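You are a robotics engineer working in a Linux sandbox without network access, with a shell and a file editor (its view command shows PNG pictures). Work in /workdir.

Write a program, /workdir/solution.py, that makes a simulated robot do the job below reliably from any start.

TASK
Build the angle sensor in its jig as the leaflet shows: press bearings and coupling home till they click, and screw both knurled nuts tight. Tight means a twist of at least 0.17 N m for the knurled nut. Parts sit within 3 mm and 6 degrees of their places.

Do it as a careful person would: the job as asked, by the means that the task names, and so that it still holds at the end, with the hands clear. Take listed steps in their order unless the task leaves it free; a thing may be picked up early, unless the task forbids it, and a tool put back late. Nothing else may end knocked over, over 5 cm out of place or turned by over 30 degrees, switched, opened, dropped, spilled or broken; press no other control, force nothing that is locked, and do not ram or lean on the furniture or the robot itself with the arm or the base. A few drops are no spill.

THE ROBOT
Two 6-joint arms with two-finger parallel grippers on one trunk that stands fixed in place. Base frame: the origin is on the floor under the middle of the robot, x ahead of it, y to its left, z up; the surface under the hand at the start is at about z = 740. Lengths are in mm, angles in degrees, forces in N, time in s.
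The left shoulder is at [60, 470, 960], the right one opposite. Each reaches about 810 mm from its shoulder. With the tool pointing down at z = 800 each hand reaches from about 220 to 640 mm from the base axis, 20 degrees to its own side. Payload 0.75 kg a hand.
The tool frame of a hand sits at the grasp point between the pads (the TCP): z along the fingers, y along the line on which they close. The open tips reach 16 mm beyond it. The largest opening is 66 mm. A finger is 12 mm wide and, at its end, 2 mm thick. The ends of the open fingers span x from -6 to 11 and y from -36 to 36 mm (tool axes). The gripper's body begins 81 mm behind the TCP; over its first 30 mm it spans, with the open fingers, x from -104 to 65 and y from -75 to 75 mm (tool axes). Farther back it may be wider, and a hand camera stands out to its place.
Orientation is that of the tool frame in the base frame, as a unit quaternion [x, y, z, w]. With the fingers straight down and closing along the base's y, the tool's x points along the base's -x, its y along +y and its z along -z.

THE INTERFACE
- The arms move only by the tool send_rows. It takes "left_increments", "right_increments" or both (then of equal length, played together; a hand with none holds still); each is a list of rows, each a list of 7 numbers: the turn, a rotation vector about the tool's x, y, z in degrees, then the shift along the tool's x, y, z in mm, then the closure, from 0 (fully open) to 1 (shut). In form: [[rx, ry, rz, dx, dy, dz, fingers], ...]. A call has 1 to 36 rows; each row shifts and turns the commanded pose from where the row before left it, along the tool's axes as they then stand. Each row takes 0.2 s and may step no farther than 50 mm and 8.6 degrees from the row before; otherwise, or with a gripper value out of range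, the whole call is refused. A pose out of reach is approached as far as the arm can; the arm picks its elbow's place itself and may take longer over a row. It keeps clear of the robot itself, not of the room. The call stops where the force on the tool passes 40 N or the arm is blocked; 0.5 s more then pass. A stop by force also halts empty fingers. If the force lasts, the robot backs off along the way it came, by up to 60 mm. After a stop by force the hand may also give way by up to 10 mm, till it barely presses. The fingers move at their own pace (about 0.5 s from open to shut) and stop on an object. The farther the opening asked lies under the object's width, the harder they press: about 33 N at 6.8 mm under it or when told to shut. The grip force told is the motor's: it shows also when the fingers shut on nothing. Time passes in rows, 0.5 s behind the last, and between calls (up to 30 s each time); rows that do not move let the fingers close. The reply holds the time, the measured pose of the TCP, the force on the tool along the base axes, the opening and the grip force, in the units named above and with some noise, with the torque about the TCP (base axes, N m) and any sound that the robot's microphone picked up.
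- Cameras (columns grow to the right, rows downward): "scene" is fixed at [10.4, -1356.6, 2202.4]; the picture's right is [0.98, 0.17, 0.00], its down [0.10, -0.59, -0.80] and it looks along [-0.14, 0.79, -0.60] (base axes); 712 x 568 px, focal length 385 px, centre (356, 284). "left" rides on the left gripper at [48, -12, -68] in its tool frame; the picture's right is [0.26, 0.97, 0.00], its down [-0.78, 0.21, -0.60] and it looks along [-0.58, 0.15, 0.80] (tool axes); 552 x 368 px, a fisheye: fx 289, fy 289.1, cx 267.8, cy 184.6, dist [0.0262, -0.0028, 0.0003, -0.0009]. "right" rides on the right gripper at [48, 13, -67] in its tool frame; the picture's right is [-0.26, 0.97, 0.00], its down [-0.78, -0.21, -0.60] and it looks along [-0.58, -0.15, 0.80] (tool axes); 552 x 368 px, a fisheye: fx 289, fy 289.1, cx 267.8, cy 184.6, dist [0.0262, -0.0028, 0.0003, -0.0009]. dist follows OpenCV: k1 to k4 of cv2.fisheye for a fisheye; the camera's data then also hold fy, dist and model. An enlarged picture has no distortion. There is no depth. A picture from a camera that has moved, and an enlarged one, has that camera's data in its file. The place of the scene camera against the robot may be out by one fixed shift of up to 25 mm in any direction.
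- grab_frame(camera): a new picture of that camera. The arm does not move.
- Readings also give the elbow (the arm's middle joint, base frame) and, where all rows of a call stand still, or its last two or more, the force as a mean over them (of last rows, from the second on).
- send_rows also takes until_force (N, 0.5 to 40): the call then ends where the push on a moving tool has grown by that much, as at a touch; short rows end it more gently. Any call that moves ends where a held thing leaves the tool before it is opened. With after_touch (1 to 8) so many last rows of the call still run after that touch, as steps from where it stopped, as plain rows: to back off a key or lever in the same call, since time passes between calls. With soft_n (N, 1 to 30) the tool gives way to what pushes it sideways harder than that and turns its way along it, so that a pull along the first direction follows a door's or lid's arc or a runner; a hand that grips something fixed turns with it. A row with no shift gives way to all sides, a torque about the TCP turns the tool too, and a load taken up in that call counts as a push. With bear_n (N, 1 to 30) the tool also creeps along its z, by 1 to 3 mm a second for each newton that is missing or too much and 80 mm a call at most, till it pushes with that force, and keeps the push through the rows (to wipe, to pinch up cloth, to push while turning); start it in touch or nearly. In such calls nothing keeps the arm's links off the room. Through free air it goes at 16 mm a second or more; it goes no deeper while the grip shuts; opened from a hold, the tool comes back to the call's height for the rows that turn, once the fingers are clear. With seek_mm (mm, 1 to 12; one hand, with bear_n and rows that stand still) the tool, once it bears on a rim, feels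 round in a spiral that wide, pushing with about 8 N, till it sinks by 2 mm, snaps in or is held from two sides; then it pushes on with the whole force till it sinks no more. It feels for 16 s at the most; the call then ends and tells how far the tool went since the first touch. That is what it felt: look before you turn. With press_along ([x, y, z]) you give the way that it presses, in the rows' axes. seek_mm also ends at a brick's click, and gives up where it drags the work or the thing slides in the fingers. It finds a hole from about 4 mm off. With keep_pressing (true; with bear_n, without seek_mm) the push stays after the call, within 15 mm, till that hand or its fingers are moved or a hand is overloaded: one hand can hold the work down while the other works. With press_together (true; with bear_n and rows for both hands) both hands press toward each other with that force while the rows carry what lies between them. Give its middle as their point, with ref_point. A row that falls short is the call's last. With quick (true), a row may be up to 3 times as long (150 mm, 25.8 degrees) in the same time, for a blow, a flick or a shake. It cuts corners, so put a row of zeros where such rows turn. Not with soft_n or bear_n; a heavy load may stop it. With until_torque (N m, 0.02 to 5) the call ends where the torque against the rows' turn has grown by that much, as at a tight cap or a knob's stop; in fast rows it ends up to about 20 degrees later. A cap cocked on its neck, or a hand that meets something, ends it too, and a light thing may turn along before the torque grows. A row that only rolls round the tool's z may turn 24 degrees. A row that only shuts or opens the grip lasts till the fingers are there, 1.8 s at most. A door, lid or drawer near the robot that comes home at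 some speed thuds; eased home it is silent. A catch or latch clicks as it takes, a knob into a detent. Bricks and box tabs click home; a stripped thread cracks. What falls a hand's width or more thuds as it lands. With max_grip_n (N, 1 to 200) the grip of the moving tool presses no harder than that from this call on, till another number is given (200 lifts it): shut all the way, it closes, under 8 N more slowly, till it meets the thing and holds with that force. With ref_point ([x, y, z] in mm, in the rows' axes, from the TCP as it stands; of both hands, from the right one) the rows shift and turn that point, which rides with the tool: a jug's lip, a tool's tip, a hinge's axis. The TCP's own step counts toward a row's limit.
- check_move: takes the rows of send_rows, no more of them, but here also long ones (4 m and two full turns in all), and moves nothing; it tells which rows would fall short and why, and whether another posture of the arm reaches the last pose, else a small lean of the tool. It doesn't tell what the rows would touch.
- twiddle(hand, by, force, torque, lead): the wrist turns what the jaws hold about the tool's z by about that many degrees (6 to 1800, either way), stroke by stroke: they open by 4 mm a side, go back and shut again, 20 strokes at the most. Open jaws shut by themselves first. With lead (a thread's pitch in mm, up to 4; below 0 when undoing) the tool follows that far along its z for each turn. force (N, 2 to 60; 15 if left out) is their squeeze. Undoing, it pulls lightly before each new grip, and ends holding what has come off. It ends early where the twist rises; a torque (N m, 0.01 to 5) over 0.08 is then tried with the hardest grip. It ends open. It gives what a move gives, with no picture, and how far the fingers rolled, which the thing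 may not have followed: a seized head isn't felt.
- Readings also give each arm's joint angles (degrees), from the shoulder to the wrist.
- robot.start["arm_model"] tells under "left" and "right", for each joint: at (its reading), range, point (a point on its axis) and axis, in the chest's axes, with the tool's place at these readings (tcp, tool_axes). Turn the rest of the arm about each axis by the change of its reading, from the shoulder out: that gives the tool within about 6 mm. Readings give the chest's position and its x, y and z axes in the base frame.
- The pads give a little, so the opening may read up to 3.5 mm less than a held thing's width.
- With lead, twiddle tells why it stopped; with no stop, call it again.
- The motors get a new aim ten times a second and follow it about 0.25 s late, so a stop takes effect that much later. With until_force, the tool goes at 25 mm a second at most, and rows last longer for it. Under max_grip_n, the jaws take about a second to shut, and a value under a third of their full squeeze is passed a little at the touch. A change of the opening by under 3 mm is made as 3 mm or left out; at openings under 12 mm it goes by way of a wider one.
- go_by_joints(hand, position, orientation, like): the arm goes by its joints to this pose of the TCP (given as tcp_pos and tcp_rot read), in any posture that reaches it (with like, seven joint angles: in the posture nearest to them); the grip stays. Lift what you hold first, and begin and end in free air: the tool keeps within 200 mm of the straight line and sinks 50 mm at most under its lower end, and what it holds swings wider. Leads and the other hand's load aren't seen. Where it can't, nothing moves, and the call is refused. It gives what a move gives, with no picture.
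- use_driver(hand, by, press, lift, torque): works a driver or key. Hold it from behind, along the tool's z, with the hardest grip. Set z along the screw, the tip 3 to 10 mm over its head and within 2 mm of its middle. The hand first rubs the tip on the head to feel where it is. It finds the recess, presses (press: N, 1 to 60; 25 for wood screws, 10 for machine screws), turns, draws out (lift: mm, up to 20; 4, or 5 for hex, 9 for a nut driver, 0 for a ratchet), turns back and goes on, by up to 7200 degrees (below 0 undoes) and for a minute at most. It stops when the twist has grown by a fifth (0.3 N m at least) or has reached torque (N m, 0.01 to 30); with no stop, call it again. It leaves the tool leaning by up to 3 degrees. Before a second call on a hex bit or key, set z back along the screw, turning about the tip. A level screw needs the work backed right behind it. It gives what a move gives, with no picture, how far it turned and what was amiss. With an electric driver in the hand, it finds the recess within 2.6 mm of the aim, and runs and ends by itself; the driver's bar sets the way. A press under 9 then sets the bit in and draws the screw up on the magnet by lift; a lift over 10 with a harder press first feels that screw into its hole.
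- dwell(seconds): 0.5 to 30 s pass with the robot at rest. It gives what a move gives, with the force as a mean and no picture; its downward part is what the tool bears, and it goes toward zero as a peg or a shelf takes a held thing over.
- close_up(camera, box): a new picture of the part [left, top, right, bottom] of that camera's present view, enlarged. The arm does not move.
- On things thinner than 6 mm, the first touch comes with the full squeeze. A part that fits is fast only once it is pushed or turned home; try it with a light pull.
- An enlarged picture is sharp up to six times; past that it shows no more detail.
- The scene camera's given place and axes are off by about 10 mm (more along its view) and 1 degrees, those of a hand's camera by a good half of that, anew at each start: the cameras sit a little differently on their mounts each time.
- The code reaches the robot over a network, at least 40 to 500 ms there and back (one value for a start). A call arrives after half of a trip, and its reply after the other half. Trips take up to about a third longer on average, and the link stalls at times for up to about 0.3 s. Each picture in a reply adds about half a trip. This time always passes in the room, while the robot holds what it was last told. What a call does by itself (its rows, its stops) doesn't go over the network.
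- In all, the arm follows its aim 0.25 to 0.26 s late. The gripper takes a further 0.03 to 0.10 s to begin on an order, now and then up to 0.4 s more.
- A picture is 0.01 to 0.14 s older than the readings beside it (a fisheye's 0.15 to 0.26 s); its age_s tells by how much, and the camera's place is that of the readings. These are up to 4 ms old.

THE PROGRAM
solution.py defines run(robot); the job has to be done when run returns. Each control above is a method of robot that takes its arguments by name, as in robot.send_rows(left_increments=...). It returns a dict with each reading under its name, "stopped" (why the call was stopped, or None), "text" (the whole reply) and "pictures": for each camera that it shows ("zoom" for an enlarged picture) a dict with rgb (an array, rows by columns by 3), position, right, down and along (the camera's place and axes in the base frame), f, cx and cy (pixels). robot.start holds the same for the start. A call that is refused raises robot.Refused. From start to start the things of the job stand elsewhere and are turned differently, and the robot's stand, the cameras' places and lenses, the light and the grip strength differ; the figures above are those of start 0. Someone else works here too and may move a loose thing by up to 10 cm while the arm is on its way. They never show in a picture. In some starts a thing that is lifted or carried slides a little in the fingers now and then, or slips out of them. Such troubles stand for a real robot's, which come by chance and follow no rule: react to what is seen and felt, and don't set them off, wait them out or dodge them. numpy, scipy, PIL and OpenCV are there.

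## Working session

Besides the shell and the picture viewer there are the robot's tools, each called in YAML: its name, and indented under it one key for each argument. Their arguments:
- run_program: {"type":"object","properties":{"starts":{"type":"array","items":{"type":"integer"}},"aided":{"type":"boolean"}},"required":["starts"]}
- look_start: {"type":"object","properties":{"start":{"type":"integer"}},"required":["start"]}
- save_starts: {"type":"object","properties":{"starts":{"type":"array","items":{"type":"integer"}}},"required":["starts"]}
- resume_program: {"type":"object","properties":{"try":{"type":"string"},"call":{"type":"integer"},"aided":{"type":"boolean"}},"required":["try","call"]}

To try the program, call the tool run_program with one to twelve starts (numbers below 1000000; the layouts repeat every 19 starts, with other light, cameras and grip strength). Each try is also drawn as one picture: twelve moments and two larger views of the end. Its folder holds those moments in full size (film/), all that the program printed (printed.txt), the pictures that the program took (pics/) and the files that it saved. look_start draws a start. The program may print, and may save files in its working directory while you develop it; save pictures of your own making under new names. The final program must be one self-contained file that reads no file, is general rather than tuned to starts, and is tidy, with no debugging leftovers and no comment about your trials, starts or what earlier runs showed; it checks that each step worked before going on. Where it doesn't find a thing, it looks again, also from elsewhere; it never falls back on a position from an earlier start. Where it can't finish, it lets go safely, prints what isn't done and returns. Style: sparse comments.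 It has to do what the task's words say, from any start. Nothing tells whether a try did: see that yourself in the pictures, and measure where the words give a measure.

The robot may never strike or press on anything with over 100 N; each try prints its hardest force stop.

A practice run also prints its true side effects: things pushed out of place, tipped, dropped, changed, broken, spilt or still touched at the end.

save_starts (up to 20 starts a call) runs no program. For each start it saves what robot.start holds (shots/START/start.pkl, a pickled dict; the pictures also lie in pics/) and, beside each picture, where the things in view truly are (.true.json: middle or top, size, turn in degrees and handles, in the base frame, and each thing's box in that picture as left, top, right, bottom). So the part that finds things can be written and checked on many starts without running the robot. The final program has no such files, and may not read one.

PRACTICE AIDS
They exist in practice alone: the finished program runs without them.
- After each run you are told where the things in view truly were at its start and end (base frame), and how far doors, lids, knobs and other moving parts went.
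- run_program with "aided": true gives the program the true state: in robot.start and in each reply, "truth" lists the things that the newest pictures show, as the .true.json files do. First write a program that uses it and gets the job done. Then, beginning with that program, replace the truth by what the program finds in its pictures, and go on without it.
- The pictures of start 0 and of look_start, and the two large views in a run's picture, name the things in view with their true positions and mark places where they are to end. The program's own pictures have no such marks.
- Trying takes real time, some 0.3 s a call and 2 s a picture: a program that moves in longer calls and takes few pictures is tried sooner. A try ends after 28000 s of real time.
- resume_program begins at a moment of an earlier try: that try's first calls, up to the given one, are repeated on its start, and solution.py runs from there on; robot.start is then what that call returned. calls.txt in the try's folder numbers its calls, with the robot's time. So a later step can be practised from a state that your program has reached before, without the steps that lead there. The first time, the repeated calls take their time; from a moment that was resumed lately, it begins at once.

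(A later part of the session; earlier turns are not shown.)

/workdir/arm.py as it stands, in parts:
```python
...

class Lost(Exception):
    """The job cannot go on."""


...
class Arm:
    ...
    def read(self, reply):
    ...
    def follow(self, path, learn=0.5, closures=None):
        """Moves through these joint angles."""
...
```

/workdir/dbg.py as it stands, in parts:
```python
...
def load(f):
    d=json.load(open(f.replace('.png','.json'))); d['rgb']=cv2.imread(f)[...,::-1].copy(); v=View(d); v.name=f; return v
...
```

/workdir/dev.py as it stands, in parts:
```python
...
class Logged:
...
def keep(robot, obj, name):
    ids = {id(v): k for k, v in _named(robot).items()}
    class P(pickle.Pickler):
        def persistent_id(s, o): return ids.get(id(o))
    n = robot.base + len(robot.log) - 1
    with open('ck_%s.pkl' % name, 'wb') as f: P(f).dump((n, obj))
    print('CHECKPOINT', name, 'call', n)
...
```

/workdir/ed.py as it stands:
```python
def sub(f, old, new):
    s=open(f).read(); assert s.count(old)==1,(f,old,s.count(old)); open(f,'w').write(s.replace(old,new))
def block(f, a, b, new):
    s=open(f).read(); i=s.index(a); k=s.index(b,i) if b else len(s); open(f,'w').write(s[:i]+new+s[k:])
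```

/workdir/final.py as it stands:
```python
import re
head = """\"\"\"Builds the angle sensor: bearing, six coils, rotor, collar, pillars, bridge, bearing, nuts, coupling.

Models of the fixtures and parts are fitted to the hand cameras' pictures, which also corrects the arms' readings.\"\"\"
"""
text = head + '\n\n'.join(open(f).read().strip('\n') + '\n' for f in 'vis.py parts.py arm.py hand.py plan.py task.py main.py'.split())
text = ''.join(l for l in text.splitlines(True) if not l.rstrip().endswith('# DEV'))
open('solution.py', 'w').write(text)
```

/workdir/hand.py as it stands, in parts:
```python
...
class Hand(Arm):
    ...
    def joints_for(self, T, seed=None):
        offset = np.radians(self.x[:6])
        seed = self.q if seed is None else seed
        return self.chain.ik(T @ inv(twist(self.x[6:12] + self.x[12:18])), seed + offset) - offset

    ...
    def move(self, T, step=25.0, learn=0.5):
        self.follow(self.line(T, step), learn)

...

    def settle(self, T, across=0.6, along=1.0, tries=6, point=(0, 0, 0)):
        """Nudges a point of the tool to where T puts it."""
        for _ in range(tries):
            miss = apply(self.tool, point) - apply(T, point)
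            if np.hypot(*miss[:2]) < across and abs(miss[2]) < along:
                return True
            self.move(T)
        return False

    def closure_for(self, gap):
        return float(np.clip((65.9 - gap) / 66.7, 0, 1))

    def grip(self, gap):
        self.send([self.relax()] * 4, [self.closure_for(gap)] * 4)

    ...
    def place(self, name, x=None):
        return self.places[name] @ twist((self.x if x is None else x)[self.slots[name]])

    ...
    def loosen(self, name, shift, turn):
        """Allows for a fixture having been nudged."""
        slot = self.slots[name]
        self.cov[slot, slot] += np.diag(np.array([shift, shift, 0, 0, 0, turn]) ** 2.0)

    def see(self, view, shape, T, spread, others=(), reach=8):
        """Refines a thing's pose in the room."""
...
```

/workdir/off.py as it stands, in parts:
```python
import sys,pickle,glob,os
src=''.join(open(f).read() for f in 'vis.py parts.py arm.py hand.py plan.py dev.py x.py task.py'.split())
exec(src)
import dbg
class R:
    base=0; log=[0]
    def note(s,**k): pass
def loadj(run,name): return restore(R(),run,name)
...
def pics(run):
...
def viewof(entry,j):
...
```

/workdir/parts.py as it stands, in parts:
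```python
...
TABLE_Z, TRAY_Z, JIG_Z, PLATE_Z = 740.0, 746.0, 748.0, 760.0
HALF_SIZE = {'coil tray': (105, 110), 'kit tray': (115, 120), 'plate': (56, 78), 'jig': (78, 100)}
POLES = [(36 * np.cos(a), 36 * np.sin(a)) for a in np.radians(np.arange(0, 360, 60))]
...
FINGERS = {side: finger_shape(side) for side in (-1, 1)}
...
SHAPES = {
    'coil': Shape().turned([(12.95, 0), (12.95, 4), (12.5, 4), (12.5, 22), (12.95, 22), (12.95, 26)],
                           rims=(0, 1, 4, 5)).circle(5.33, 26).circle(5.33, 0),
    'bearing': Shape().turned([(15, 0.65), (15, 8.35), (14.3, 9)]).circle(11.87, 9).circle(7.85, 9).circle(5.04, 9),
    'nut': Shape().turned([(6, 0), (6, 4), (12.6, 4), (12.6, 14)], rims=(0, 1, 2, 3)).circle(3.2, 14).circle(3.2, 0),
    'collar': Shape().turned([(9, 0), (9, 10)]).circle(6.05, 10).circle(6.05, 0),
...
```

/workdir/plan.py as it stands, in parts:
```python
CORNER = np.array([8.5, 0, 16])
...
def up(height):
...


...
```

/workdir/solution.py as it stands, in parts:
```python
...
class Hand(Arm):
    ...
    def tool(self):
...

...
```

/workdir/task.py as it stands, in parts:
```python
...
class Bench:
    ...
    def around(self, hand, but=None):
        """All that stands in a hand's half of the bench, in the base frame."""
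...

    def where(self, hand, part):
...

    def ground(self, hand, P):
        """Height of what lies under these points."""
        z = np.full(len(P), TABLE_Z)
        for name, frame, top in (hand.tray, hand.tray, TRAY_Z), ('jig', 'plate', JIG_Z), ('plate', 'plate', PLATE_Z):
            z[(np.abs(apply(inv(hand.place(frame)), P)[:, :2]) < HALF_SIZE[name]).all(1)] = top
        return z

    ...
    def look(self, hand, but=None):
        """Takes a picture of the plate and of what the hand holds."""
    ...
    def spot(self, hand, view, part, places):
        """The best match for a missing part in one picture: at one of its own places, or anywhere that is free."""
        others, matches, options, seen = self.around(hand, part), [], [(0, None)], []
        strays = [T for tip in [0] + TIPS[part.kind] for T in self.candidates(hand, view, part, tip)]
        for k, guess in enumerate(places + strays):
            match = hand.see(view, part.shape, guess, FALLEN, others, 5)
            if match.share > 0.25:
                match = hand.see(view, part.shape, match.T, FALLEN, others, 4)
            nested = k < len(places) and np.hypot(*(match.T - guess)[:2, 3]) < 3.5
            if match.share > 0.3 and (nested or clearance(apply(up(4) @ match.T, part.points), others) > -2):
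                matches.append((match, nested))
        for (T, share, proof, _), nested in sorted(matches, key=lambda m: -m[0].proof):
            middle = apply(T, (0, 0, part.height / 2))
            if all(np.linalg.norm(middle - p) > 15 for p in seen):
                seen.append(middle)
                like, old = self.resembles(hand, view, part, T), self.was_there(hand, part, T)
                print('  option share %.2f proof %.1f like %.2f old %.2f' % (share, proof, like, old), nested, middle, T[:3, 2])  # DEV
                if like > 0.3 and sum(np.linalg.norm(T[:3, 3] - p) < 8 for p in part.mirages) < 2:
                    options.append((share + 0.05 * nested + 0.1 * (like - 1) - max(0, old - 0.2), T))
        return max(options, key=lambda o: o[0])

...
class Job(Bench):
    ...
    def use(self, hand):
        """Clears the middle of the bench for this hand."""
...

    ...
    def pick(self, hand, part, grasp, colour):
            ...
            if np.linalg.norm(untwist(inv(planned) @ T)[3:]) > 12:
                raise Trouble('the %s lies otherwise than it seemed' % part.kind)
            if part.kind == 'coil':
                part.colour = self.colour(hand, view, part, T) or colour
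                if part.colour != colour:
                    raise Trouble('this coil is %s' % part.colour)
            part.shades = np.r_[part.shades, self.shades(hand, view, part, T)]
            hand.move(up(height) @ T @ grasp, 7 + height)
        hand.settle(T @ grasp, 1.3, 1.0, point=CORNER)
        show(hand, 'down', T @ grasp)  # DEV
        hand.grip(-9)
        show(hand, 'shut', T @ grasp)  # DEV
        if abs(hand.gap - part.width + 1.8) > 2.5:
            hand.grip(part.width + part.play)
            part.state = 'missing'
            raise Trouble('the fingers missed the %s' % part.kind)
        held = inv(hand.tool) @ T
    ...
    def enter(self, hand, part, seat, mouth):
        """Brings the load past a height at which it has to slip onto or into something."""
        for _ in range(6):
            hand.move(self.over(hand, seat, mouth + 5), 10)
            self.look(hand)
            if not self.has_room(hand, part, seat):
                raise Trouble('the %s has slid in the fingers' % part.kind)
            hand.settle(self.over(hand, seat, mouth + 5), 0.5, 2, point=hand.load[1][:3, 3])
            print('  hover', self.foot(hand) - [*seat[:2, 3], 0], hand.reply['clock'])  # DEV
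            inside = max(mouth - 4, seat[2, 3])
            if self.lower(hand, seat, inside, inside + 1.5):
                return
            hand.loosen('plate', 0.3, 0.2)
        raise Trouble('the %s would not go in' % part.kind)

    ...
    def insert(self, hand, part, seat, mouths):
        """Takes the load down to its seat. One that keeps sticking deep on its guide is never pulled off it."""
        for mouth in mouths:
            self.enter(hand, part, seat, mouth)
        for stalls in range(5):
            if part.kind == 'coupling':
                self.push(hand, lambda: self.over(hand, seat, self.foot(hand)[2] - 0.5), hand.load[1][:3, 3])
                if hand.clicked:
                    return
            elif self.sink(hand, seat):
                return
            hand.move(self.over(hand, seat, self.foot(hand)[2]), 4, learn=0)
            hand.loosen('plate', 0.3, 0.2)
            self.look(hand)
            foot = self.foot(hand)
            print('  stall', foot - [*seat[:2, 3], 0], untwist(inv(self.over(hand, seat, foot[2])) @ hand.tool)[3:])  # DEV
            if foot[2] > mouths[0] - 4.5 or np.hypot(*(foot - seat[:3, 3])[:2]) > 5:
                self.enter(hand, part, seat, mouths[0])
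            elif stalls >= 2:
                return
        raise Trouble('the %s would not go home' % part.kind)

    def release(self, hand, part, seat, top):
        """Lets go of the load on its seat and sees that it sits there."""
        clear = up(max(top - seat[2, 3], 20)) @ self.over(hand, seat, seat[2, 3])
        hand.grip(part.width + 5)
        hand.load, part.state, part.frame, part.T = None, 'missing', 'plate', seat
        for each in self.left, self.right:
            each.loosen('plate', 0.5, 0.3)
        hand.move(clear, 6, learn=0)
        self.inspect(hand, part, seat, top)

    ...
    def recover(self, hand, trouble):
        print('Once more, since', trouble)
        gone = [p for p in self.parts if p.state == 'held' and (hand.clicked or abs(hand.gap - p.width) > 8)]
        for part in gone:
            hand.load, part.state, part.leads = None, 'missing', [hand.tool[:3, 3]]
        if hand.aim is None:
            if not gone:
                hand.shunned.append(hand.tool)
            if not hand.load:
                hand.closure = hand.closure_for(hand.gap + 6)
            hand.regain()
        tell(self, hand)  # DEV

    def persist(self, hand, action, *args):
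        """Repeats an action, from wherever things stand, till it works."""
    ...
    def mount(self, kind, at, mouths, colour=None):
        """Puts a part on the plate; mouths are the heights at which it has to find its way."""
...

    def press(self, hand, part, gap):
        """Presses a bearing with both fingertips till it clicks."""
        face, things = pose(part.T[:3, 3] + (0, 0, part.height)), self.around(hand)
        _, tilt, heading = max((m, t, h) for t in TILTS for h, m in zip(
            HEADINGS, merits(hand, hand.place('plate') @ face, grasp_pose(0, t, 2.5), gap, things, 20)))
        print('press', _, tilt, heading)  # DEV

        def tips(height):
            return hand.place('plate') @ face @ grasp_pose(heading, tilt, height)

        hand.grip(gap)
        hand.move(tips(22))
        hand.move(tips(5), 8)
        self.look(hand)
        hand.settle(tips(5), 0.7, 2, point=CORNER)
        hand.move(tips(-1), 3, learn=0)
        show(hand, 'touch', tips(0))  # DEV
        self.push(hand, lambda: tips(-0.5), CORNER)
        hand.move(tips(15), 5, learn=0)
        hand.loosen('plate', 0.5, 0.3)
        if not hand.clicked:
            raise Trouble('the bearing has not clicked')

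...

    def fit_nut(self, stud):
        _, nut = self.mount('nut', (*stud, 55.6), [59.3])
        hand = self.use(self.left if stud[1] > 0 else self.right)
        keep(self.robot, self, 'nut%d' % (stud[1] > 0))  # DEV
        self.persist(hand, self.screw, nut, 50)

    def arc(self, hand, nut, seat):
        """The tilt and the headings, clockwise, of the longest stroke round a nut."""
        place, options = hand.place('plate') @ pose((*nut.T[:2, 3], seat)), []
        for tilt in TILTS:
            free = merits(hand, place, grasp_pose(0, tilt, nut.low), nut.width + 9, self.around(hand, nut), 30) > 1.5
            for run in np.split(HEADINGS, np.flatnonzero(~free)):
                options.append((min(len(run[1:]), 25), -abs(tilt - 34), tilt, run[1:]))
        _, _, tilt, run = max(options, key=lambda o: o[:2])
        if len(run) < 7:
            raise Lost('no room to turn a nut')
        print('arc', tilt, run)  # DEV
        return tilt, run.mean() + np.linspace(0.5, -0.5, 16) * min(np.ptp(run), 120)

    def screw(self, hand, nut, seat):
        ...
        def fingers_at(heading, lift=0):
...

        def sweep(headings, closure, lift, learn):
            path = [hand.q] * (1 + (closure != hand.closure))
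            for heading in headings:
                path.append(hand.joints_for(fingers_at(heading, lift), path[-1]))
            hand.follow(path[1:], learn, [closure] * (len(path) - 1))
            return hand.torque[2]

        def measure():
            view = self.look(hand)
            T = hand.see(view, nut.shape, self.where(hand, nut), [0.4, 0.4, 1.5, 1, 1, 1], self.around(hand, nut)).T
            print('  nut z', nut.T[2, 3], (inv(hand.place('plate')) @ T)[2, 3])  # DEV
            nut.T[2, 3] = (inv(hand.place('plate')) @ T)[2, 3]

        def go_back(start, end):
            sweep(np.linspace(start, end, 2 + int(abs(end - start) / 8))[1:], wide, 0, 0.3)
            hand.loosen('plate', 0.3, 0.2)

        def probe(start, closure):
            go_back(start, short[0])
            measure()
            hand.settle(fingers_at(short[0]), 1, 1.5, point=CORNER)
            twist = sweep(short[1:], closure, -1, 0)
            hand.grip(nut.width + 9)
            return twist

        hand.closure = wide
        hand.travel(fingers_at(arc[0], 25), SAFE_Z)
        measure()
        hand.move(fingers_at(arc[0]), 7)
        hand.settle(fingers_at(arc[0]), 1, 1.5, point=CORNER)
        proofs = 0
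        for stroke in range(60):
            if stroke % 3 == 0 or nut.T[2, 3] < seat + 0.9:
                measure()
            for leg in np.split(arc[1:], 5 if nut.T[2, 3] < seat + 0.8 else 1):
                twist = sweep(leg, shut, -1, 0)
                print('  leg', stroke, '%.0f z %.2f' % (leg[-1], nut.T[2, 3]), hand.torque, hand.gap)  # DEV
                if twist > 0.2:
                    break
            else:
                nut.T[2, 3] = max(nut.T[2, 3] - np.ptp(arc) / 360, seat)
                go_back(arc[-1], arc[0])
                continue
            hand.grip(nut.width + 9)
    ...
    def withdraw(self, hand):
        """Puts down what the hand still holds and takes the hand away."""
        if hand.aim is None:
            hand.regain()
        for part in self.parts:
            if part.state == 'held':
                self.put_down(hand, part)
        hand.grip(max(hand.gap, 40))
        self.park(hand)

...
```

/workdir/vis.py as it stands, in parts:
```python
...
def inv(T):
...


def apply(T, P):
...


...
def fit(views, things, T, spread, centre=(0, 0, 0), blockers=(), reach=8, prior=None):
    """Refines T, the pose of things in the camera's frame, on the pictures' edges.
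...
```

```bash
cd /workdir && python3 - <<'E'
import pickle,numpy as np
np.set_printoptions(precision=2,suppress=True,linewidth=200,floatmode='fixed',sign=' ')
D=pickle.load(open('/tmp/fr.pkl','rb')); shown=0
import collections; cnt=collections.Counter()
for run in D:
  for side in D[run]:
    S=D[run][side]; i=0
    while i<len(S):
        k=i
        while k<len(S) and S[k]['n']==3 and (k==i or S[k]['i']==S[k-1]['i']+1): k+=1
        if k-i>=6 and S[i]['i']%5==0 and shown<7:
            shown+=1; print(run,side,S[i]['i'],'band',S[i]['hi']-S[i]['lo'],'q',S[i]['q'].round())
            for s in S[i-1:i+6]: print('  ',s['n'],'q',(s['q']-S[i]['q'])[:5],'aim',(s['q']+s['lead']-S[i]['q']-(s['hi']+s['lo'])/2)[:5],'lead',(s['lead']-(s['hi']+s['lo'])/2)[:5])
        if k>i: cnt[k-i]+=1
        i=max(k,i+1)
print(sorted(cnt.items()))
E
```

```text
044_start30 left 115 band [ 0.32  2.65  0.75  0.26  0.35  0.24] q [ 45.00  55.00  56.00 -12.00  28.00  21.00]
   4 q [ 0.01 -0.11  0.33 -0.76  0.17] aim [-0.24  1.11  0.43  0.05 -0.29] lead [-0.24  1.21  0.10  0.81 -0.47]
   3 q [ 0.00  0.00  0.00  0.00  0.00] aim [ 0.02 -1.67  0.60 -0.12 -0.70] lead [ 0.02 -1.67  0.60 -0.12 -0.70]
   3 q [-0.01 -0.14  0.44 -1.22 -0.81] aim [ 0.09 -1.81  0.81 -0.66 -0.93] lead [ 0.10 -1.67  0.38  0.56 -0.11]
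   3 q [ 0.01 -0.27  0.55 -0.96 -0.80] aim [ 0.14 -1.88  0.39 -0.12 -0.40] lead [ 0.13 -1.61 -0.17  0.85  0.41]
   3 q [-0.03 -0.21  0.21 -0.56 -0.51] aim [ 0.10 -0.79 -0.00  0.06 -0.23] lead [ 0.13 -0.58 -0.21  0.62  0.28]
   3 q [-0.04 -0.37  0.83  0.09 -0.58] aim [ 0.20 -1.91  0.86 -0.23 -0.20] lead [ 0.23 -1.54  0.03 -0.32  0.38]
   3 q [ 0.05 -0.39  0.23 -0.33 -0.45] aim [ 0.23  0.78 -0.09 -0.51 -0.14] lead [ 0.18  1.17 -0.32 -0.18  0.30]
044_start32 left 195 band [ 0.32  2.59  0.77  0.26  0.35  0.24] q [ 33.00  52.00  63.00  48.00  38.00 -72.00]
   4 q [-0.03  0.28 -0.30 -0.33  0.34] aim [-0.11  1.43 -0.52  0.49 -0.03] lead [-0.08  1.15 -0.22  0.82 -0.37]
   3 q [ 0.00  0.00  0.00  0.00  0.00] aim [ 0.23 -1.28  0.56  0.58 -0.34] lead [ 0.23 -1.28  0.56  0.58 -0.34]
   3 q [-0.02  0.02  0.61 -0.13 -0.49] aim [ 0.11  1.36  0.64  0.29 -0.43] lead [ 0.13  1.35  0.03  0.42  0.06]
   3 q [ 0.07  0.24 -0.07 -0.10 -0.24] aim [ 0.20  1.42 -0.35  0.58  0.09] lead [ 0.13  1.18 -0.28  0.68  0.33]
   3 q [ 0.13  0.20 -0.12 -0.21 -0.22] aim [-0.09 -1.23  0.54  0.56  0.12] lead [-0.22 -1.43  0.66  0.77  0.34]
   3 q [ 0.06  0.20 -0.20 -0.33 -0.03] aim [-0.16 -1.27  0.68  0.66  0.15] lead [-0.22 -1.47  0.89  1.00  0.18]
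   3 q [ 0.02  0.13 -0.06 -0.35 -0.05] aim [-0.19 -1.31  0.87  0.79 -0.27] lead [-0.20 -1.44  0.93  1.14 -0.22]
044_start32 left 260 band [ 0.32  2.54  0.77  0.26  0.35  0.24] q [46.00 47.00 67.00 -9.00 36.00 18.00]
   4 q [-0.19  0.49 -0.46 -0.09  0.59] aim [-0.22  1.78 -1.08  0.32  0.34] lead [-0.03  1.29 -0.62  0.41 -0.25]
   3 q [ 0.00  0.00  0.00  0.00  0.00] aim [ 0.09 -1.05  0.16  0.24 -0.43] lead [ 0.09 -1.05  0.16  0.24 -0.43]
   3 q [-0.02  0.03  0.11  0.03 -0.57] aim [-0.30  1.54 -0.63  0.54 -0.54] lead [-0.28  1.50 -0.74  0.52  0.03]
   3 q [-0.07  0.03  0.17 -0.16 -0.57] aim [-0.37  1.57 -0.70  0.58 -0.01] lead [-0.31  1.54 -0.87  0.74  0.56]
   3 q [-0.38  0.40 -0.40  0.75  0.22] aim [-0.42  1.60 -0.81  0.71  0.16] lead [-0.04  1.20 -0.41 -0.04 -0.07]
   3 q [-0.17  0.07  0.08  0.32 -0.26] aim [ 0.01 -1.09  0.14  0.17 -0.42] lead [ 0.18 -1.16  0.06 -0.16 -0.16]
   3 q [-0.17  0.01  0.34  0.22 -0.71] aim [-0.09  1.00 -0.69  0.06 -0.07] lead [ 0.08  0.99 -1.03 -0.16  0.63]
044_start33 right 425 band [ 0.32  2.61  0.75  0.26  0.35  0.24] q [44.00 50.00 56.00 -1.00 40.00  4.00]
   4 q [-0.26 -0.05  0.30  0.53  0.73] aim [-0.40  1.09  0.72  0.93  0.26] lead [-0.14  1.14  0.43  0.39 -0.47]
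   3 q [ 0.00  0.00  0.00  0.00  0.00] aim [-0.02 -1.58 -0.03  0.63  0.10] lead [-0.02 -1.58 -0.03  0.63  0.10]
   3 q [-0.23  0.01  0.56  0.68  0.45] aim [-0.40 -1.66  0.86  1.08  0.67] lead [-0.18 -1.67  0.30  0.40  0.22]
   3 q [-0.10 -0.11  0.38  0.43  0.43] aim [-0.04 -1.74 -0.04  0.67  0.48] lead [ 0.06 -1.63 -0.42  0.24  0.05]
   3 q [-0.24 -0.16  0.26  0.54  0.50] aim [-0.35 -1.76 -0.09  0.64  0.58] lead [-0.10 -1.61 -0.35  0.11  0.07]
   3 q [ 0.08 -0.19  0.47  0.03  0.28] aim [ 0.00 -0.58  0.44  0.56  0.30] lead [-0.08 -0.39 -0.04  0.54  0.02]
   3 q [-0.22 -0.30  0.71  0.39 -0.03] aim [-0.42  0.63 -0.18  1.00  0.74] lead [-0.21  0.93 -0.89  0.61  0.77]
044_start34 left 60 band [ 0.32  2.66  0.76  0.26  0.35  0.24] q [ 46.00  59.00  49.00 -11.00  43.00  22.00]
   5 q [ 0.14 -0.21  0.96 -0.56  0.19] aim [ 0.26  1.42  0.21 -0.48  0.40] lead [ 0.12  1.62 -0.75  0.07  0.21]
   3 q [ 0.00  0.00  0.00  0.00  0.00] aim [-0.12  1.44 -0.59 -0.01  0.39] lead [-0.12  1.44 -0.59 -0.01  0.39]
   3 q [ 0.08  0.04 -0.02  0.03  0.85] aim [ 0.23 -1.28  0.28 -0.32  0.80] lead [ 0.15 -1.32  0.30 -0.35 -0.05]
   3 q [ 0.01  0.00  0.16 -0.13  0.33] aim [-0.05 -1.35  0.40 -0.40  0.16] lead [-0.06 -1.36  0.24 -0.27 -0.17]
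   3 q [ 0.11 -0.20  0.43 -0.12  0.11] aim [ 0.22 -1.41  0.43 -0.23  0.08] lead [ 0.12 -1.21  0.01 -0.10 -0.02]
   3 q [-0.02 -0.12  0.02 -0.20  0.36] aim [-0.11  1.29 -0.43 -0.24  0.47] lead [-0.09  1.41 -0.45 -0.04  0.11]
   3 q [ 0.02 -0.25  1.25 -0.06 -0.77] aim [ 0.24  0.16  0.43 -0.09  0.02] lead [ 0.22  0.41 -0.82 -0.03  0.79]
044_start34 right 365 band [ 0.32  2.32  0.83  0.26  0.35  0.24] q [ 20.00  39.00  90.00 -41.00  46.00  96.00]
   4 q [ 0.03  0.35  0.09 -0.26 -0.01] aim [-0.10  1.45  0.12 -0.14  0.14] lead [-0.14  1.10  0.03  0.12  0.15]
   3 q [ 0.00  0.00  0.00  0.00  0.00] aim [ 0.08 -0.91 -0.74  0.01  0.57] lead [ 0.08 -0.91 -0.74  0.01  0.57]
   3 q [ 0.05  0.15 -0.14 -0.09  0.29] aim [ 0.23  1.54 -0.28 -0.27  0.65] lead [ 0.18  1.39 -0.14 -0.17  0.35]
   3 q [ 0.09  0.41  0.08 -0.35  0.07] aim [ 0.03  1.60  0.15 -0.35  0.22] lead [-0.06  1.19  0.07  0.00  0.15]
   3 q [-0.03  0.18 -0.14 -0.10  0.26] aim [-0.12 -0.79 -0.71 -0.04  0.62] lead [-0.09 -0.98 -0.57  0.06  0.36]
   3 q [ 0.12  0.55 -0.08 -0.54  0.21] aim [ 0.23  1.57  0.19 -0.38  0.21] lead [ 0.11  1.03  0.27  0.16 -0.00]
   3 q [ 0.04  0.10  0.31 -0.55 -0.08] aim [-0.12 -0.89  0.23  0.03  0.18] lead [-0.16 -1.00 -0.08  0.58  0.26]
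044_start35 right 410 band [ 0.32  2.59  0.76  0.26  0.35  0.24] q [ 51.00  49.00  62.00 -44.00  38.00  71.00]
   3 q [ 0.05  0.18 -0.33 -0.29  0.23] aim [ 0.24 -2.04  1.32 -1.34 -0.34] lead [ 0.19 -2.22  1.65 -1.05 -0.57]
   3 q [ 0.00  0.00  0.00  0.00  0.00] aim [-0.16 -2.38  1.78 -1.54 -0.72] lead [-0.16 -2.38  1.78 -1.54 -0.72]
   3 q [-0.11 -0.53  0.77 -0.99 -0.24] aim [-0.21 -2.67  2.07 -1.83 -0.87] lead [-0.10 -2.14  1.30 -0.84 -0.62]
   3 q [-0.13 -0.95  1.32 -1.03 -0.43] aim [-0.01 -2.75  2.17 -1.42 -0.90] lead [ 0.12 -1.80  0.85 -0.39 -0.47]
   3 q [-0.04 -1.07  1.59 -0.64 -0.46] aim [ 0.09 -0.04  1.24 -1.26 -0.48] lead [ 0.14  1.03 -0.35 -0.62 -0.03]
   3 q [-0.09 -0.94  0.93 -0.49 -0.28] aim [-0.22  0.15  0.96 -1.54 -0.41] lead [-0.13  1.09  0.03 -1.05 -0.13]
   3 q [-0.10 -0.95  1.04 -1.20 -0.37] aim [-0.09  0.28  1.74 -1.65 -0.72] lead [ 0.01  1.23  0.70 -0.44 -0.35]
[(1, 277), (2, 97), (3, 58), (4, 33), (5, 20), (6, 70), (7, 2)]
```

```bash
cd /workdir && python3 - <<'E'
import pickle,glob,collections
for run in sorted(glob.glob('runs/044*')):
    L=pickle.load(open(run+'/log.pkl','rb')); c=[]; fmax=0
    for i,(n,kw,r,_) in enumerate(L):
        for l in r.get('text','').split('\n'):
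            if 'heard' in l: c.append((i,l[7:]))
        for s in 'left','right':
            if s+'_contact_force' in r: fmax=max(fmax,sum(x*x for x in r[s+'_contact_force'])**.5)
    print(run[-2:],c,round(fmax))
E
for s in 31 34 41; do grep -A14 'is not where it was' runs/044_start$s/out.txt | cut -c1-200 | grep -v sight; done; grep -A22 'left the tool' runs/044_start31/out.txt | cut -c1-220 | grep -v sight
```

```text
30 [(64, 'snap'), (456, 'snap'), (710, 'snap')] 24
31 [(72, 'snap'), (508, 'snap'), (795, 'snap')] 23
32 [(72, 'snap'), (481, 'snap'), (788, 'snap')] 22
33 [(63, 'snap'), (487, 'snap'), (790, 'snap')] 23
34 [(70, 'snap'), (475, 'snap'), (815, 'snap')] 23
35 [(63, 'snap'), (479, 'snap'), (765, 'snap')] 23
36 [(67, 'snap'), (475, 'snap'), (722, 'snap')] 26
37 [(68, 'snap'), (466, 'snap'), (744, 'snap')] 19
38 [(76, 'snap'), (483, 'snap'), (767, 'snap')] 26
39 [(71, 'snap'), (457, 'snap'), (757, 'snap')] 22
40 [(67, 'snap'), (475, 'snap')] 22
41 [(67, 'snap'), (514, 'snap'), (782, 'snap')] 23
Once more, since the coil is not where it was
TROUBLE [('coil', 'missing')] 246.6 [440.38 309.4  823.55] 40.5 [('red coil', [558.0, -31.0, 773.0], 0, -16.0), ('yellow coil', [509.0, 312.0, 759.0], 0, -86.0), ('blue coil', [439.0, 219.0, 759.0], 0
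CHECKPOINT t146 call 146
  colour 112.41763 108.61783 95.62106
  option share 0.44 proof 7.0 like 0.00 old 0.01 False [430.61 219.23 758.06] [-0.01  0.02  1.  ]
found coil 0 False 149
  colour 49.03121 79.672516 171.70839
  option share 0.66 proof 35.4 like 0.75 old 0.01 False [431.79 216.12 757.7 ] [-0.01  0.05  1.  ]
found coil 0.6336615006041875 (array([431.88, 215.51, 744.71]), array([-0.01,  0.05,  1.  ])) 152
plan coil 9.68 [431.88 215.51 744.71] [-0.19 -0.58 -0.79]
Once more, since the coil is not where it was
TROUBLE [('coil', 'missing')] 317.0 [561.22 338.   822.08] 40.8 [('red coil', [558.0, -30.0, 773.0], 0, -46.0), ('yellow coil', [489.0, 300.0, 759.0], 0, -91.0), ('blue coil', [522.0, -30.0, 773.0], 0
CHECKPOINT t196 call 196
  colour 207.90198 174.22896 33.448296
  option share 0.72 proof 40.6 like 0.32 old 0.06 False [489.96 300.79 758.39] [-0.    0.03  1.  ]
found coil 0.649918204992963 (array([490.02, 300.43, 745.4 ]), array([-0.  ,  0.03,  1.  ])) 199
plan coil 12.36 [490.02 300.43 745.4 ] [ 0.06 -0.66 -0.75]
  examine 0.68 [ 0.21  0.17  0.33  1.53 -0.31 -0.01]
  colour 253.80206 226.3131 42.62065
  examine 0.69 [-0.21  0.56  0.39  0.15  0.36  0.  ]
  colour 208.37549 169.90091 43.824593
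Once more, since the coil is not where it was
TROUBLE [('coil', 'missing')] 405.9 [634.51 356.36 825.4 ] 39.8 [('red coil', [559.0, -31.0, 773.0], 0, 165.0), ('yellow coil', [553.0, 324.0, 759.0], 0, -125.0), ('blue coil', [522.0, -31.0, 773.0], 
CHECKPOINT t210 call 210
  colour 254.38272 210.98032 45.179592
  option share 0.60 proof 15.2 like 0.29 old 0.03 False [552.71 326.38 759.47] [ 0.01 -0.01  1.  ]
found coil 0 False 213
found coil 0 False 216
  colour 92.81102 132.96844 111.92189
  option share 0.35 proof 7.3 like 0.00 old 0.00 False [553.25 443.99 752.34] [-0.84  0.53 -0.08]
Once more, since stopped in row 5 (right hand): the held thing left the tool; the commanded pose is now the measured one
TROUBLE [('nut', 'missing')] 818.8 [ 525.17 -374.67  840.99] 5.9 [('knurled nut', [548.0, -304.0, 753.0], 0, -96.0), ('knurled nut', [543.0, -360.0, 753.0], 0, -99.0)]
CHECKPOINT t524 call 524
  option share 0.65 proof 29.5 like 0.99 old 0.00 False [ 547.42 -364.91  752.38] [0.02 0.01 1.  ]
found nut 0.6535563652830101 (array([ 547.28, -364.96,  745.38]), array([0.02, 0.01, 1.  ])) 527
plan nut 9.47 [ 547.28 -364.96  745.38] [ 0.34  0.61 -0.72]
  examine 0.71 [ 0.11  0.09  0.77 -0.22 -0.83 -0.  ]
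  examine 0.70 [-0.45 -0.53  0.41  0.09  0.36  0.  ]
  down t 848.3 miss [ 0.69  0.35 -0.02 -0.07 -0.23  0.27] F [-4.5  0.1  2.1] gap 39.6 0.1  []
  shut t 849.7 miss [ 0.81  0.1  -0.22 -0.06  0.28 -0.17] F [-0.56 -0.33  2.62] gap 23.5 32.8  []
  load share 0.59 [ 0.35  0.29 -0.1  -0.15 -0.31 -0.  ] proof 32.9 32.9
  seat merit 6.23
  load share 0.58 [ 0.2   0.14 -0.02  0.12 -0.37 -0.  ] proof 31.1 31.1
  load share 0.62 [ 0.08  0.14 -0.07  0.03  0.13  0.  ] proof 35.2 35.2
  hover [-0.37 -0.33 62.81] 869.2
  lower to 55.6 extra 0.0 [-0.   -0.17 55.94] F [-1.1 -1.1  3.2]
```

```bash
cd /workdir && grep -A60 'is not where it was' runs/044_start41/out.txt | cut -c1-200 | grep -v sight | head -40; python3 - <<'E'
import re,glob,numpy as np
T=[];F=[]
for f in glob.glob('/tmp/ev7_*.txt'):
    for l in open(f):
        if l.startswith('t'): tr=[np.array(c) for c,t in eval(l.split(None,2)[2])]; head=f[-6:-4]+' '+' '.join(l.split()[:2])
        m=re.match(r'  option share (\S+) proof (\S+) like (\S+) old (\S+) (\w+) \[(.*?)\]',l)
        if m:
            p=np.array([float(x) for x in m.group(6).split()]); v=tuple(float(m.group(k)) for k in (1,2,3,4))
            (T if any(np.linalg.norm(p-c)<24 for c in tr) else F).append((*v,head,bool(tr)))
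T=sorted(set(T),key=lambda v:v[2]);F=sorted(set(F),key=lambda v:-v[0])
print(len(T),'true, lowest like'); [print(' ',t) for t in T[:14]]
print(len(F),'false, highest share'); [print(' ',t) for t in F[:32]]
E
```

```text
Once more, since the coil is not where it was
TROUBLE [('coil', 'missing')] 405.9 [634.51 356.36 825.4 ] 39.8 [('red coil', [559.0, -31.0, 773.0], 0, 165.0), ('yellow coil', [553.0, 324.0, 759.0], 0, -125.0), ('blue coil', [522.0, -31.0, 773.0], 
CHECKPOINT t210 call 210
  colour 254.38272 210.98032 45.179592
  option share 0.60 proof 15.2 like 0.29 old 0.03 False [552.71 326.38 759.47] [ 0.01 -0.01  1.  ]
found coil 0 False 213
found coil 0 False 216
  colour 92.81102 132.96844 111.92189
  option share 0.35 proof 7.3 like 0.00 old 0.00 False [553.25 443.99 752.34] [-0.84  0.53 -0.08]
found coil 0 False 219
  colour 254.45201 226.60637 74.243256
  option share 0.66 proof 36.4 like 0.99 old 0.05 False [553.11 325.68 758.93] [ 0.02 -0.    1.  ]
found coil 0.6546068126084493 (array([552.91, 325.68, 745.93]), array([ 0.02, -0.  ,  1.  ])) 222
plan coil 12.29 [552.91 325.68 745.93] [ 0.21 -0.6  -0.77]
  examine 0.71 [ 0.3  -0.48  1.85 -0.46 -1.19 -0.  ]
  colour 253.95033 204.195 48.78155
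  examine 0.70 [-0.12  0.81  0.45  0.83  0.01  0.  ]
  colour 182.81189 143.61227 41.531357
  down t 463.0 miss [ 0.38 -0.34  0.53 -0.06 -0.29 -0.03] F [-3.2  0.1  1.9] gap 39.8 0.0  []
  shut t 464.8 miss [ 0.68 -0.53  0.43 -0.06 -0.29 -0.04] F [0.03 0.01 0.24] gap 24.6 33.2  []
  load share 0.74 [ 0.05 -0.3  -0.02 -0.26  0.04 -0.  ] proof 78.5 78.5
  seat merit 8.63
  load share 0.68 [-0.03  0.13  0.15 -0.35 -0.26 -0.  ] proof 70.3 70.3
  load share 0.70 [-0.04 -0.07 -0.04 -0.03  0.08 -0.  ] proof 72.6 72.6
  hover [ 0.12  0.18 34.  ] 488.3
  lower to 26.0 extra 0.0 [ 1.49 -0.72 29.01] F [-0.1 -1.7  1.4]
  lower to 26.0 extra 2.0 [-0.69  0.18 25.58] F [0.3 0.4 1.3]
  lower to 17.6 extra 0.0 [ 1.59 -0.99 21.95] F [-4.1  5.6  3. ]
  lower to 17.6 extra 2.0 [ 0.79 -0.59 19.34] F [ 2.5 -1.7  1.1]
  lower to 11.3 extra 0.0 [ 1.02 -0.95 15.07] F [-4.1  6.1  1.1]
  lower to 7.1 extra 0.0 [ 1.13 -1.25 13.38] F [-7.1  7.3  5. ]
  lower to 7.1 extra 2.0 [ 1.02 -0.85  9.61] F [0.4 0.9 2.8]
  lower to 1.6 extra 0.0 [ 0.94 -1.19  9.17] F [-10.2  10.8   7. ]
  load share 0.69 [-0.41  0.9   0.07  2.16  0.88 -0.  ] proof 71.4 71.4
  stall [-0.51 -0.44  9.23] [ 0.05  2.23 -0.42]
  lower to 1.2 extra 0.0 [ 0.08 -0.58  3.91] F [ 0.5 -1.3  0.2]
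  lower to 0.0 extra 0.0 [ 0.34 -0.7   3.4 ] F [-4.6  7.6  1.5]
  lower to 0.0 extra 2.0 [-0.17 -0.56  1.84] F [ 1.2 -0.8  0.5]
  lower to 0.0 extra 3.8 [-0.08  0.03  0.24] F [-0.2  1.1  2.1]
INSPECT coil 0.69 [ 0.3   0.1   0.02 -0.46 -0.54  0.  ] [([504.0, 0.0, 773.0], 0)]
78 true, lowest like
  (0.65, 27.2, 0.17, 0.05, '19 t533 536', True)
  (0.68, 38.5, 0.4, 0.01, '26 t105 108', True)
  (0.55, 27.0, 0.43, 0.06, '26 t149 155', True)
  (0.63, 38.2, 0.62, 0.06, '26 t149 158', True)
  (0.39, 9.0, 0.64, 0.01, '29 t296 305', True)
  (0.33, 5.2, 0.67, 0.01, '29 t296 308', True)
  (0.62, 33.6, 0.68, 0.0, '27 t72 75', True)
  (0.38, 9.0, 0.7, 0.01, '29 t296 302', True)
  (0.53, 39.1, 0.71, 0.07, '23 t253 259', True)
  (0.55, 34.6, 0.72, 0.01, '18 t242 251', True)
  (0.53, 39.1, 0.74, 0.01, '20 t259 265', True)
  (0.58, 42.2, 0.74, 0.01, '18 t242 248', True)
  (0.55, 18.7, 0.74, 0.07, '23 t253 256', True)
  (0.49, 37.7, 0.76, 0.01, '20 t259 262', True)
145 false, highest share
  (0.66, 24.2, 0.9, 0.06, '19 t325 331', False)
  (0.61, 25.3, 0.71, 0.0, '20 t529 544', False)
  (0.52, 17.2, 1.0, 0.38, '27 t415 421', True)
  (0.52, 18.5, 1.0, 0.35, '23 t346 355', True)
  (0.52, 13.0, 1.0, 0.4, '26 t385 391', True)
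  (0.51, 11.0, 0.0, 0.21, '26 t337 343', True)
  (0.51, 16.1, 0.0, 0.29, '20 t529 535', False)
  (0.51, 12.0, 0.0, 0.34, '19 t325 331', False)
  (0.51, 30.3, 0.59, 0.02, '20 t259 265', True)
  (0.51, 16.3, 0.0, 0.3, '29 t759 762', True)
  (0.51, 31.2, 0.67, 0.02, '20 t259 262', True)
  (0.49, 10.2, 0.0, 0.25, '19 t325 331', False)
  (0.49, 18.3, 1.0, 0.41, '20 t373 382', True)
  (0.48, 9.7, 1.0, 0.36, '26 t385 391', True)
  (0.45, 12.3, 0.0, 0.38, '26 t776 782', True)
  (0.44, 7.6, 1.0, 0.25, '24 t89 98', True)
  (0.44, 11.3, 0.26, 0.11, '18 t242 245', True)
  (0.44, 8.1, 1.0, 0.18, '24 t64 70', True)
  (0.44, 8.5, 0.0, 0.39, '26 t337 343', True)
  (0.44, 10.2, 0.63, 0.21, '20 t259 265', True)
  (0.43, 7.8, 0.0, 0.23, '26 t385 391', True)
  (0.43, 9.9, 1.0, 0.42, '24 t64 73', True)
  (0.43, 9.8, 1.0, 0.28, '24 t89 101', True)
  (0.43, 10.7, 0.0, 0.41, '20 t529 535', False)
  (0.43, 9.1, 0.99, 0.35, '24 t89 101', True)
  (0.42, 21.7, 0.99, 0.26, '19 t272 275', True)
  (0.42, 11.2, 1.0, 0.18, '23 t346 355', True)
  (0.42, 9.4, 1.0, 0.29, '27 t415 421', True)
  (0.42, 10.5, 1.0, 0.39, '24 t64 73', True)
  (0.42, 19.9, 1.0, 0.31, '21 t253 259', True)
  (0.42, 9.2, 0.91, 0.38, '24 t89 101', True)
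  (0.42, 11.4, 0.0, 0.35, '29 t759 762', True)
```

```bash
cd /workdir && cat > e_3.py <<'E'
from ed import *
sub('task.py','if like > 0.3 and','if like > 0.1 and')
block('hand.py','    def settle(','    def closure_for','''    def settle(self, T, across, along, point):
        """Nudges a point of the tool to where T puts it, asking less the longer that takes."""
        for slack in 1, 1, 1, 1, 1.2, 1.4, 1.6, 1.9, 2.2, 2.5:
            miss = apply(self.tool, point) - apply(T, point)
            if np.hypot(*miss[:2]) < across * slack and abs(miss[2]) < along * slack:
                return
            self.move(T)

''')
s=open('task.py').read().replace(', point=CORNER)',', CORNER)').replace(', point=hand.load[1][:3, 3])',', hand.load[1][:3, 3])'); open('task.py','w').write(s)
sub('task.py','up(max(top - seat[2, 3], 20)) @','up(np.clip(top - seat[2, 3], 20, 35)) @')
sub('parts.py',"'jig': (78, 100)}","'jig': (78, 100), 'bridge': (20, 78)}")
sub('task.py','''        for name, frame, top in (hand.tray, hand.tray, TRAY_Z), ('jig', 'plate', JIG_Z), ('plate', 'plate', PLATE_Z):
''','''        tops = [(hand.tray, hand.tray, TRAY_Z), ('jig', 'plate', JIG_Z), ('plate', 'plate', PLATE_Z)]
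        tops += [('bridge', 'plate', PLATE_Z + p.T[2, 3] + 8) for p in self.parts if p.kind == 'bridge' and p.state == 'mounted']
        for name, frame, top in tops:
''')
block('task.py','    def fit_nut(','    def arc(','''    def fit_nut(self, stud):
        for _ in range(4):
            _, nut = self.mount('nut', (*stud, 55.6), [59.3])
            hand = self.use(self.left if stud[1] > 0 else self.right)
            keep(self.robot, self, 'nut%d' % (stud[1] > 0))  # DEV
            try:
                return self.persist(hand, self.screw, nut, 50)
            except Gone:
                hand.grip(nut.width + 9)
                nut.state = 'missing'
        raise Lost('a nut keeps coming off its stud')

''')
sub('arm.py','''class Lost(Exception):''','''class Gone(Exception):
    """A part is no longer where it was mounted."""


class Lost(Exception):''')
sub('task.py','''        def sweep(headings, closure, lift, learn):
            path = [hand.q] * (1 + (closure != hand.closure))
            for heading in headings:
                path.append(hand.joints_for(fingers_at(heading, lift), path[-1]))
            hand.follow(path[1:], learn, [closure] * (len(path) - 1))
            return hand.torque[2]

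        def measure():
            view = self.look(hand)
            T = hand.see(view, nut.shape, self.where(hand, nut), [0.4, 0.4, 1.5, 1, 1, 1], self.around(hand, nut)).T
            print('  nut z', nut.T[2, 3], (inv(hand.place('plate')) @ T)[2, 3])  # DEV
            nut.T[2, 3] = (inv(hand.place('plate')) @ T)[2, 3]

        def go_back(start, end):
            sweep(np.linspace(start, end, 2 + int(abs(end - start) / 8))[1:], wide, 0, 0.3)
            hand.loosen('plate', 0.3, 0.2)

        def probe(start, closure):
            go_back(start, short[0])
            measure()
            hand.settle(fingers_at(short[0]), 1, 1.5, CORNER)
            twist = sweep(short[1:], closure, -1, 0)
''','''        def sweep(headings, closure, lift, learn):
            path = [hand.q] * (1 + (closure != hand.closure))
            for heading in headings:
                path.append(hand.joints_for(fingers_at(heading, lift), path[-1]))
            hand.follow(path[1:], learn, [closure] * (len(path) - 1))

        def turn(headings, closure):
            """Gives the twist at the end. It bears down, the harder while the thread has yet to catch."""
            sag = apply(hand.tool, CORNER)[2] - apply(fingers_at(0), CORNER)[2] if hand.closure != shut else 0
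            sweep(headings, closure, np.clip(sag, -3, 0) - (2.5 if nut.T[2, 3] > seat + 4.8 else 1), 0)
            if hand.gap < nut.width - 8:
                raise Gone
            return hand.torque[2]

        def measure():
            view = self.look(hand)
            match = hand.see(view, nut.shape, self.where(hand, nut), [0.4, 0.4, 1.5, 1, 1, 1], self.around(hand, nut))
            print('  nut z %.2f share %.2f' % (nut.T[2, 3], match.share), (inv(hand.place('plate')) @ match.T)[2, 3])  # DEV
            if match.share > 0.35:
                nut.T[2, 3] = (inv(hand.place('plate')) @ match.T)[2, 3]
            elif nut.T[2, 3] > seat + 4:
                raise Gone

        def go_back(start, end):
            sweep(np.linspace(start, end, 2 + int(abs(end - start) / 8))[1:], wide, 0, 0.3)
            hand.loosen('plate', 0.3, 0.2)

        def probe(start, closure):
            go_back(start, short[0])
            measure()
            hand.settle(fingers_at(short[0]), 1, 1.5, CORNER)
            twist = turn(short[1:], closure)
''')
sub('task.py','''            if stroke % 3 == 0 or nut.T[2, 3] < seat + 0.9:
                measure()
''','''            if stroke % 3 == 0 or not 0.9 < nut.T[2, 3] - seat < 4.8:
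                measure()
''')
sub('task.py','twist = sweep(leg, shut, -1, 0)','twist = turn(leg, shut)')
E
python3 e_3.py; sed -n '/def screw/,/def withdraw/p' task.py
cat > ev9.py <<'E'
exec(open('off.py').read())
ALL={**SHAPES,**FINGERS}
for run in sys.argv[1:]:
    j=loadj(run,'nut1'); P=pics(run); c0=j.robot.base; out=[]
    for c,e in P.items():
        d=[d for d in e[4].get('draw',[]) if len(d[0])==1 and d[0][0][0]=='nut' and len(d[1])>2]
        if c<c0 or len(d)!=1: continue
        h,v=viewof(e,j); th,bl=d[0]
        out.append(fit([v],[(ALL['nut'],np.eye(4))],th[0][1],[.4,.4,1.5,1,1,1],blockers=[(ALL[n],B) for n,B in bl if n],reach=4).share)
    print(run,np.array(out).round(2))
E
python3 ev9.py 044_start40 044_start33 044_start39
```

```text
    def screw(self, hand, nut, seat):
        """Turns a nut down its stud, stroke by stroke, till the twist shows that it is tight."""
        tilt, arc = self.arc(hand, nut, seat)
        shut, wide, short = 1.0, hand.closure_for(nut.width + 9), arc.mean() + np.linspace(8, -8, 5)

        def fingers_at(heading, lift=0):
            return hand.place('plate') @ pose(nut.T[:3, 3] + (0, 0, lift)) @ grasp_pose(heading, tilt, nut.low)

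        def sweep(headings, closure, lift, learn):
            path = [hand.q] * (1 + (closure != hand.closure))
            for heading in headings:
                path.append(hand.joints_for(fingers_at(heading, lift), path[-1]))
            hand.follow(path[1:], learn, [closure] * (len(path) - 1))

        def turn(headings, closure):
            """Gives the twist at the end. It bears down, the harder while the thread has yet to catch."""
            sag = apply(hand.tool, CORNER)[2] - apply(fingers_at(0), CORNER)[2] if hand.closure != shut else 0
            sweep(headings, closure, np.clip(sag, -3, 0) - (2.5 if nut.T[2, 3] > seat + 4.8 else 1), 0)
            if hand.gap < nut.width - 8:
                raise Gone
            return hand.torque[2]

        def measure():
            view = self.look(hand)
            match = hand.see(view, nut.shape, self.where(hand, nut), [0.4, 0.4, 1.5, 1, 1, 1], self.around(hand, nut))
            print('  nut z %.2f share %.2f' % (nut.T[2, 3], match.share), (inv(hand.place('plate')) @ match.T)[2, 3])  # DEV
            if match.share > 0.35:
                nut.T[2, 3] = (inv(hand.place('plate')) @ match.T)[2, 3]
            elif nut.T[2, 3] > seat + 4:
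                raise Gone

        def go_back(start, end):
            sweep(np.linspace(start, end, 2 + int(abs(end - start) / 8))[1:], wide, 0, 0.3)
            hand.loosen('plate', 0.3, 0.2)

        def probe(start, closure):
            go_back(start, short[0])
            measure()
            hand.settle(fingers_at(short[0]), 1, 1.5, CORNER)
            twist = turn(short[1:], closure)
            hand.grip(nut.width + 9)
            return twist

        hand.closure = wide
        hand.travel(fingers_at(arc[0], 25), SAFE_Z)
        measure()
        hand.move(fingers_at(arc[0]), 7)
        hand.settle(fingers_at(arc[0]), 1, 1.5, CORNER)
        proofs = 0
        for stroke in range(60):
            if stroke % 3 == 0 or not 0.9 < nut.T[2, 3] - seat < 4.8:
                measure()
            for leg in np.split(arc[1:], 5 if nut.T[2, 3] < seat + 0.8 else 1):
                twist = turn(leg, shut)
                print('  leg', stroke, '%.0f z %.2f' % (leg[-1], nut.T[2, 3]), hand.torque, hand.gap)  # DEV
                if twist > 0.2:
                    break
            else:
                nut.T[2, 3] = max(nut.T[2, 3] - np.ptp(arc) / 360, seat)
                go_back(arc[-1], arc[0])
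                continue
            hand.grip(nut.width + 9)
            idle, *firm = probe(leg[-1], wide), probe(short[-1], shut), probe(short[-1], shut)
            print('  TWIST', twist, idle, firm, nut.T[2, 3])  # DEV
            proofs += sum(reading - idle > 0.24 for reading in (twist, *firm))
            if proofs >= (2 if nut.T[2, 3] < seat + 0.8 else 7):
                hand.move(fingers_at(short[-1], 25), 6, learn=0)
                if nut.T[2, 3] > seat + 1.5:
                    raise Lost('a nut binds above its seat')
                nut.T[2, 3] = seat
                return
            go_back(short[-1], arc[0])
        raise Lost('a nut would not get tight')

    def withdraw(self, hand):
044_start40 [0.72 0.63 0.07 0.13 0.06 0.1  0.09 0.08 0.1  0.08 0.08 0.09 0.1  0.1  0.1  0.09 0.09 0.09 0.09 0.09 0.08 0.1  0.09 0.08 0.1 ]
044_start33 [0.74 0.71 0.73 0.73 0.73 0.73 0.73 0.72 0.72 0.73 0.74 0.74 0.73 0.72 0.72 0.74 0.75 0.69 0.68 0.74 0.71 0.73 0.73 0.72 0.72 0.72 0.73 0.73 0.72 0.7  0.74 0.74 0.73
 0.73 0.75 0.73]
044_start39 [0.72 0.67 0.69 0.7  0.69 0.69 0.68 0.71 0.7  0.71 0.74 0.73 0.61 0.63 0.75 0.71 0.73 0.72 0.74 0.73 0.75 0.75 0.74 0.74 0.73 0.73 0.73 0.73 0.73 0.74 0.75 0.73 0.73
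 0.73]
```

```bash
cd /workdir && cat > e_4.py <<'E'
from ed import *
sub('task.py',"[2] if hand.closure != shut else 0","[2]")
sub('task.py','''            if not gone:
                hand.shunned''','''            if 'left the tool' not in str(trouble):
                hand.shunned''')
sub('task.py','''        gone = [p for p in self.parts if p.state == 'held' and (hand.clicked or abs(hand.gap - p.width) > 8)]
        for part in gone:
            hand.load, part.state, part.leads = None, 'missing', [hand.tool[:3, 3]]
''','''        for part in self.parts:
            if part.state == 'held' and (hand.clicked or abs(hand.gap - part.width) > 8):
                hand.load, part.state, part.leads = None, 'missing', [hand.tool[:3, 3]]
''')
E
python3 e_4.py; python3 final.py; cat > lint.py <<'E'
import ast,re,builtins,collections
src=open('solution.py').read(); tree=ast.parse(src)
words=collections.Counter(re.findall(r'[A-Za-z_]\w*',src))
for n in ast.walk(tree):
    if isinstance(n,(ast.FunctionDef,ast.ClassDef)) and words[n.name]<2 and not n.name.startswith('__'): print('unused def',n.name)
    if isinstance(n,ast.Attribute) and isinstance(n.ctx,ast.Store) and words[n.attr]<2: print('unused attr',n.attr)
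    if isinstance(n,ast.FunctionDef):
        st={m.id for m in ast.walk(n) if isinstance(m,ast.Name) and isinstance(m.ctx,ast.Store)}|{a.arg for m in ast.walk(n) if isinstance(m,ast.arguments) for a in m.args}
        ld={m.id for m in ast.walk(n) if isinstance(m,ast.Name) and isinstance(m.ctx,ast.Load)}
        if st-ld-{'_','self'}: print('unused in',n.name,st-ld-{'_','self'})
alln={m.id for m in ast.walk(tree) if isinstance(m,ast.Name) and isinstance(m.ctx,ast.Store)}|{a.arg for m in ast.walk(tree) if isinstance(m,ast.arguments) for a in m.args}|{m.name for m in ast.walk(tree) if isinstance(m,(ast.FunctionDef,ast.ClassDef,ast.ExceptHandler))}|{(a.asname or a.name) for m in ast.walk(tree) if isinstance(m,(ast.Import,ast.ImportFrom)) for a in m.names}
print('undefined',{m.id for m in ast.walk(tree) if isinstance(m,ast.Name)}-alln-set(dir(builtins)))
for m in tree.body:
    if isinstance(m,ast.Assign):
        for t in ast.walk(m):
            if isinstance(t,ast.Name) and isinstance(t.ctx,ast.Store) and words[t.id]<2: print('unused const',t.id)
print(len(src.split('\n')),'lines; longest',max(map(len,src.split('\n'))), [i+1 for i,l in enumerate(src.split('\n')) if len(l)>125])
E
python3 lint.py; grep -n 'close_up\|\.dist\b\|rays\|sight(\[' solution.py
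```

```text
unused def rays
unused in spot {'proof'}
undefined set()
1578 lines; longest 129 [937, 1090, 1164]
61:        self.dist = pic.get('dist') if pic.get('model') == 'fisheye' else None
74:        k, b = self.dist, a * a
78:        if self.dist is None:
84:    def rays(self, uv):
87:        a = np.arctan(r) if self.dist is None else r.copy()
88:        if self.dist is not None:
759:        return self.sight([view], name, things, T) > 0
944:        return hand.sight([view], frame, self.things(frame, but), hiding=hiding)
1050:        strays = [T for tip in [0] + TIPS[part.kind] for T in self.candidates(hand, view, part, tip)]
1051:        for k, guess in enumerate(places + strays):
```

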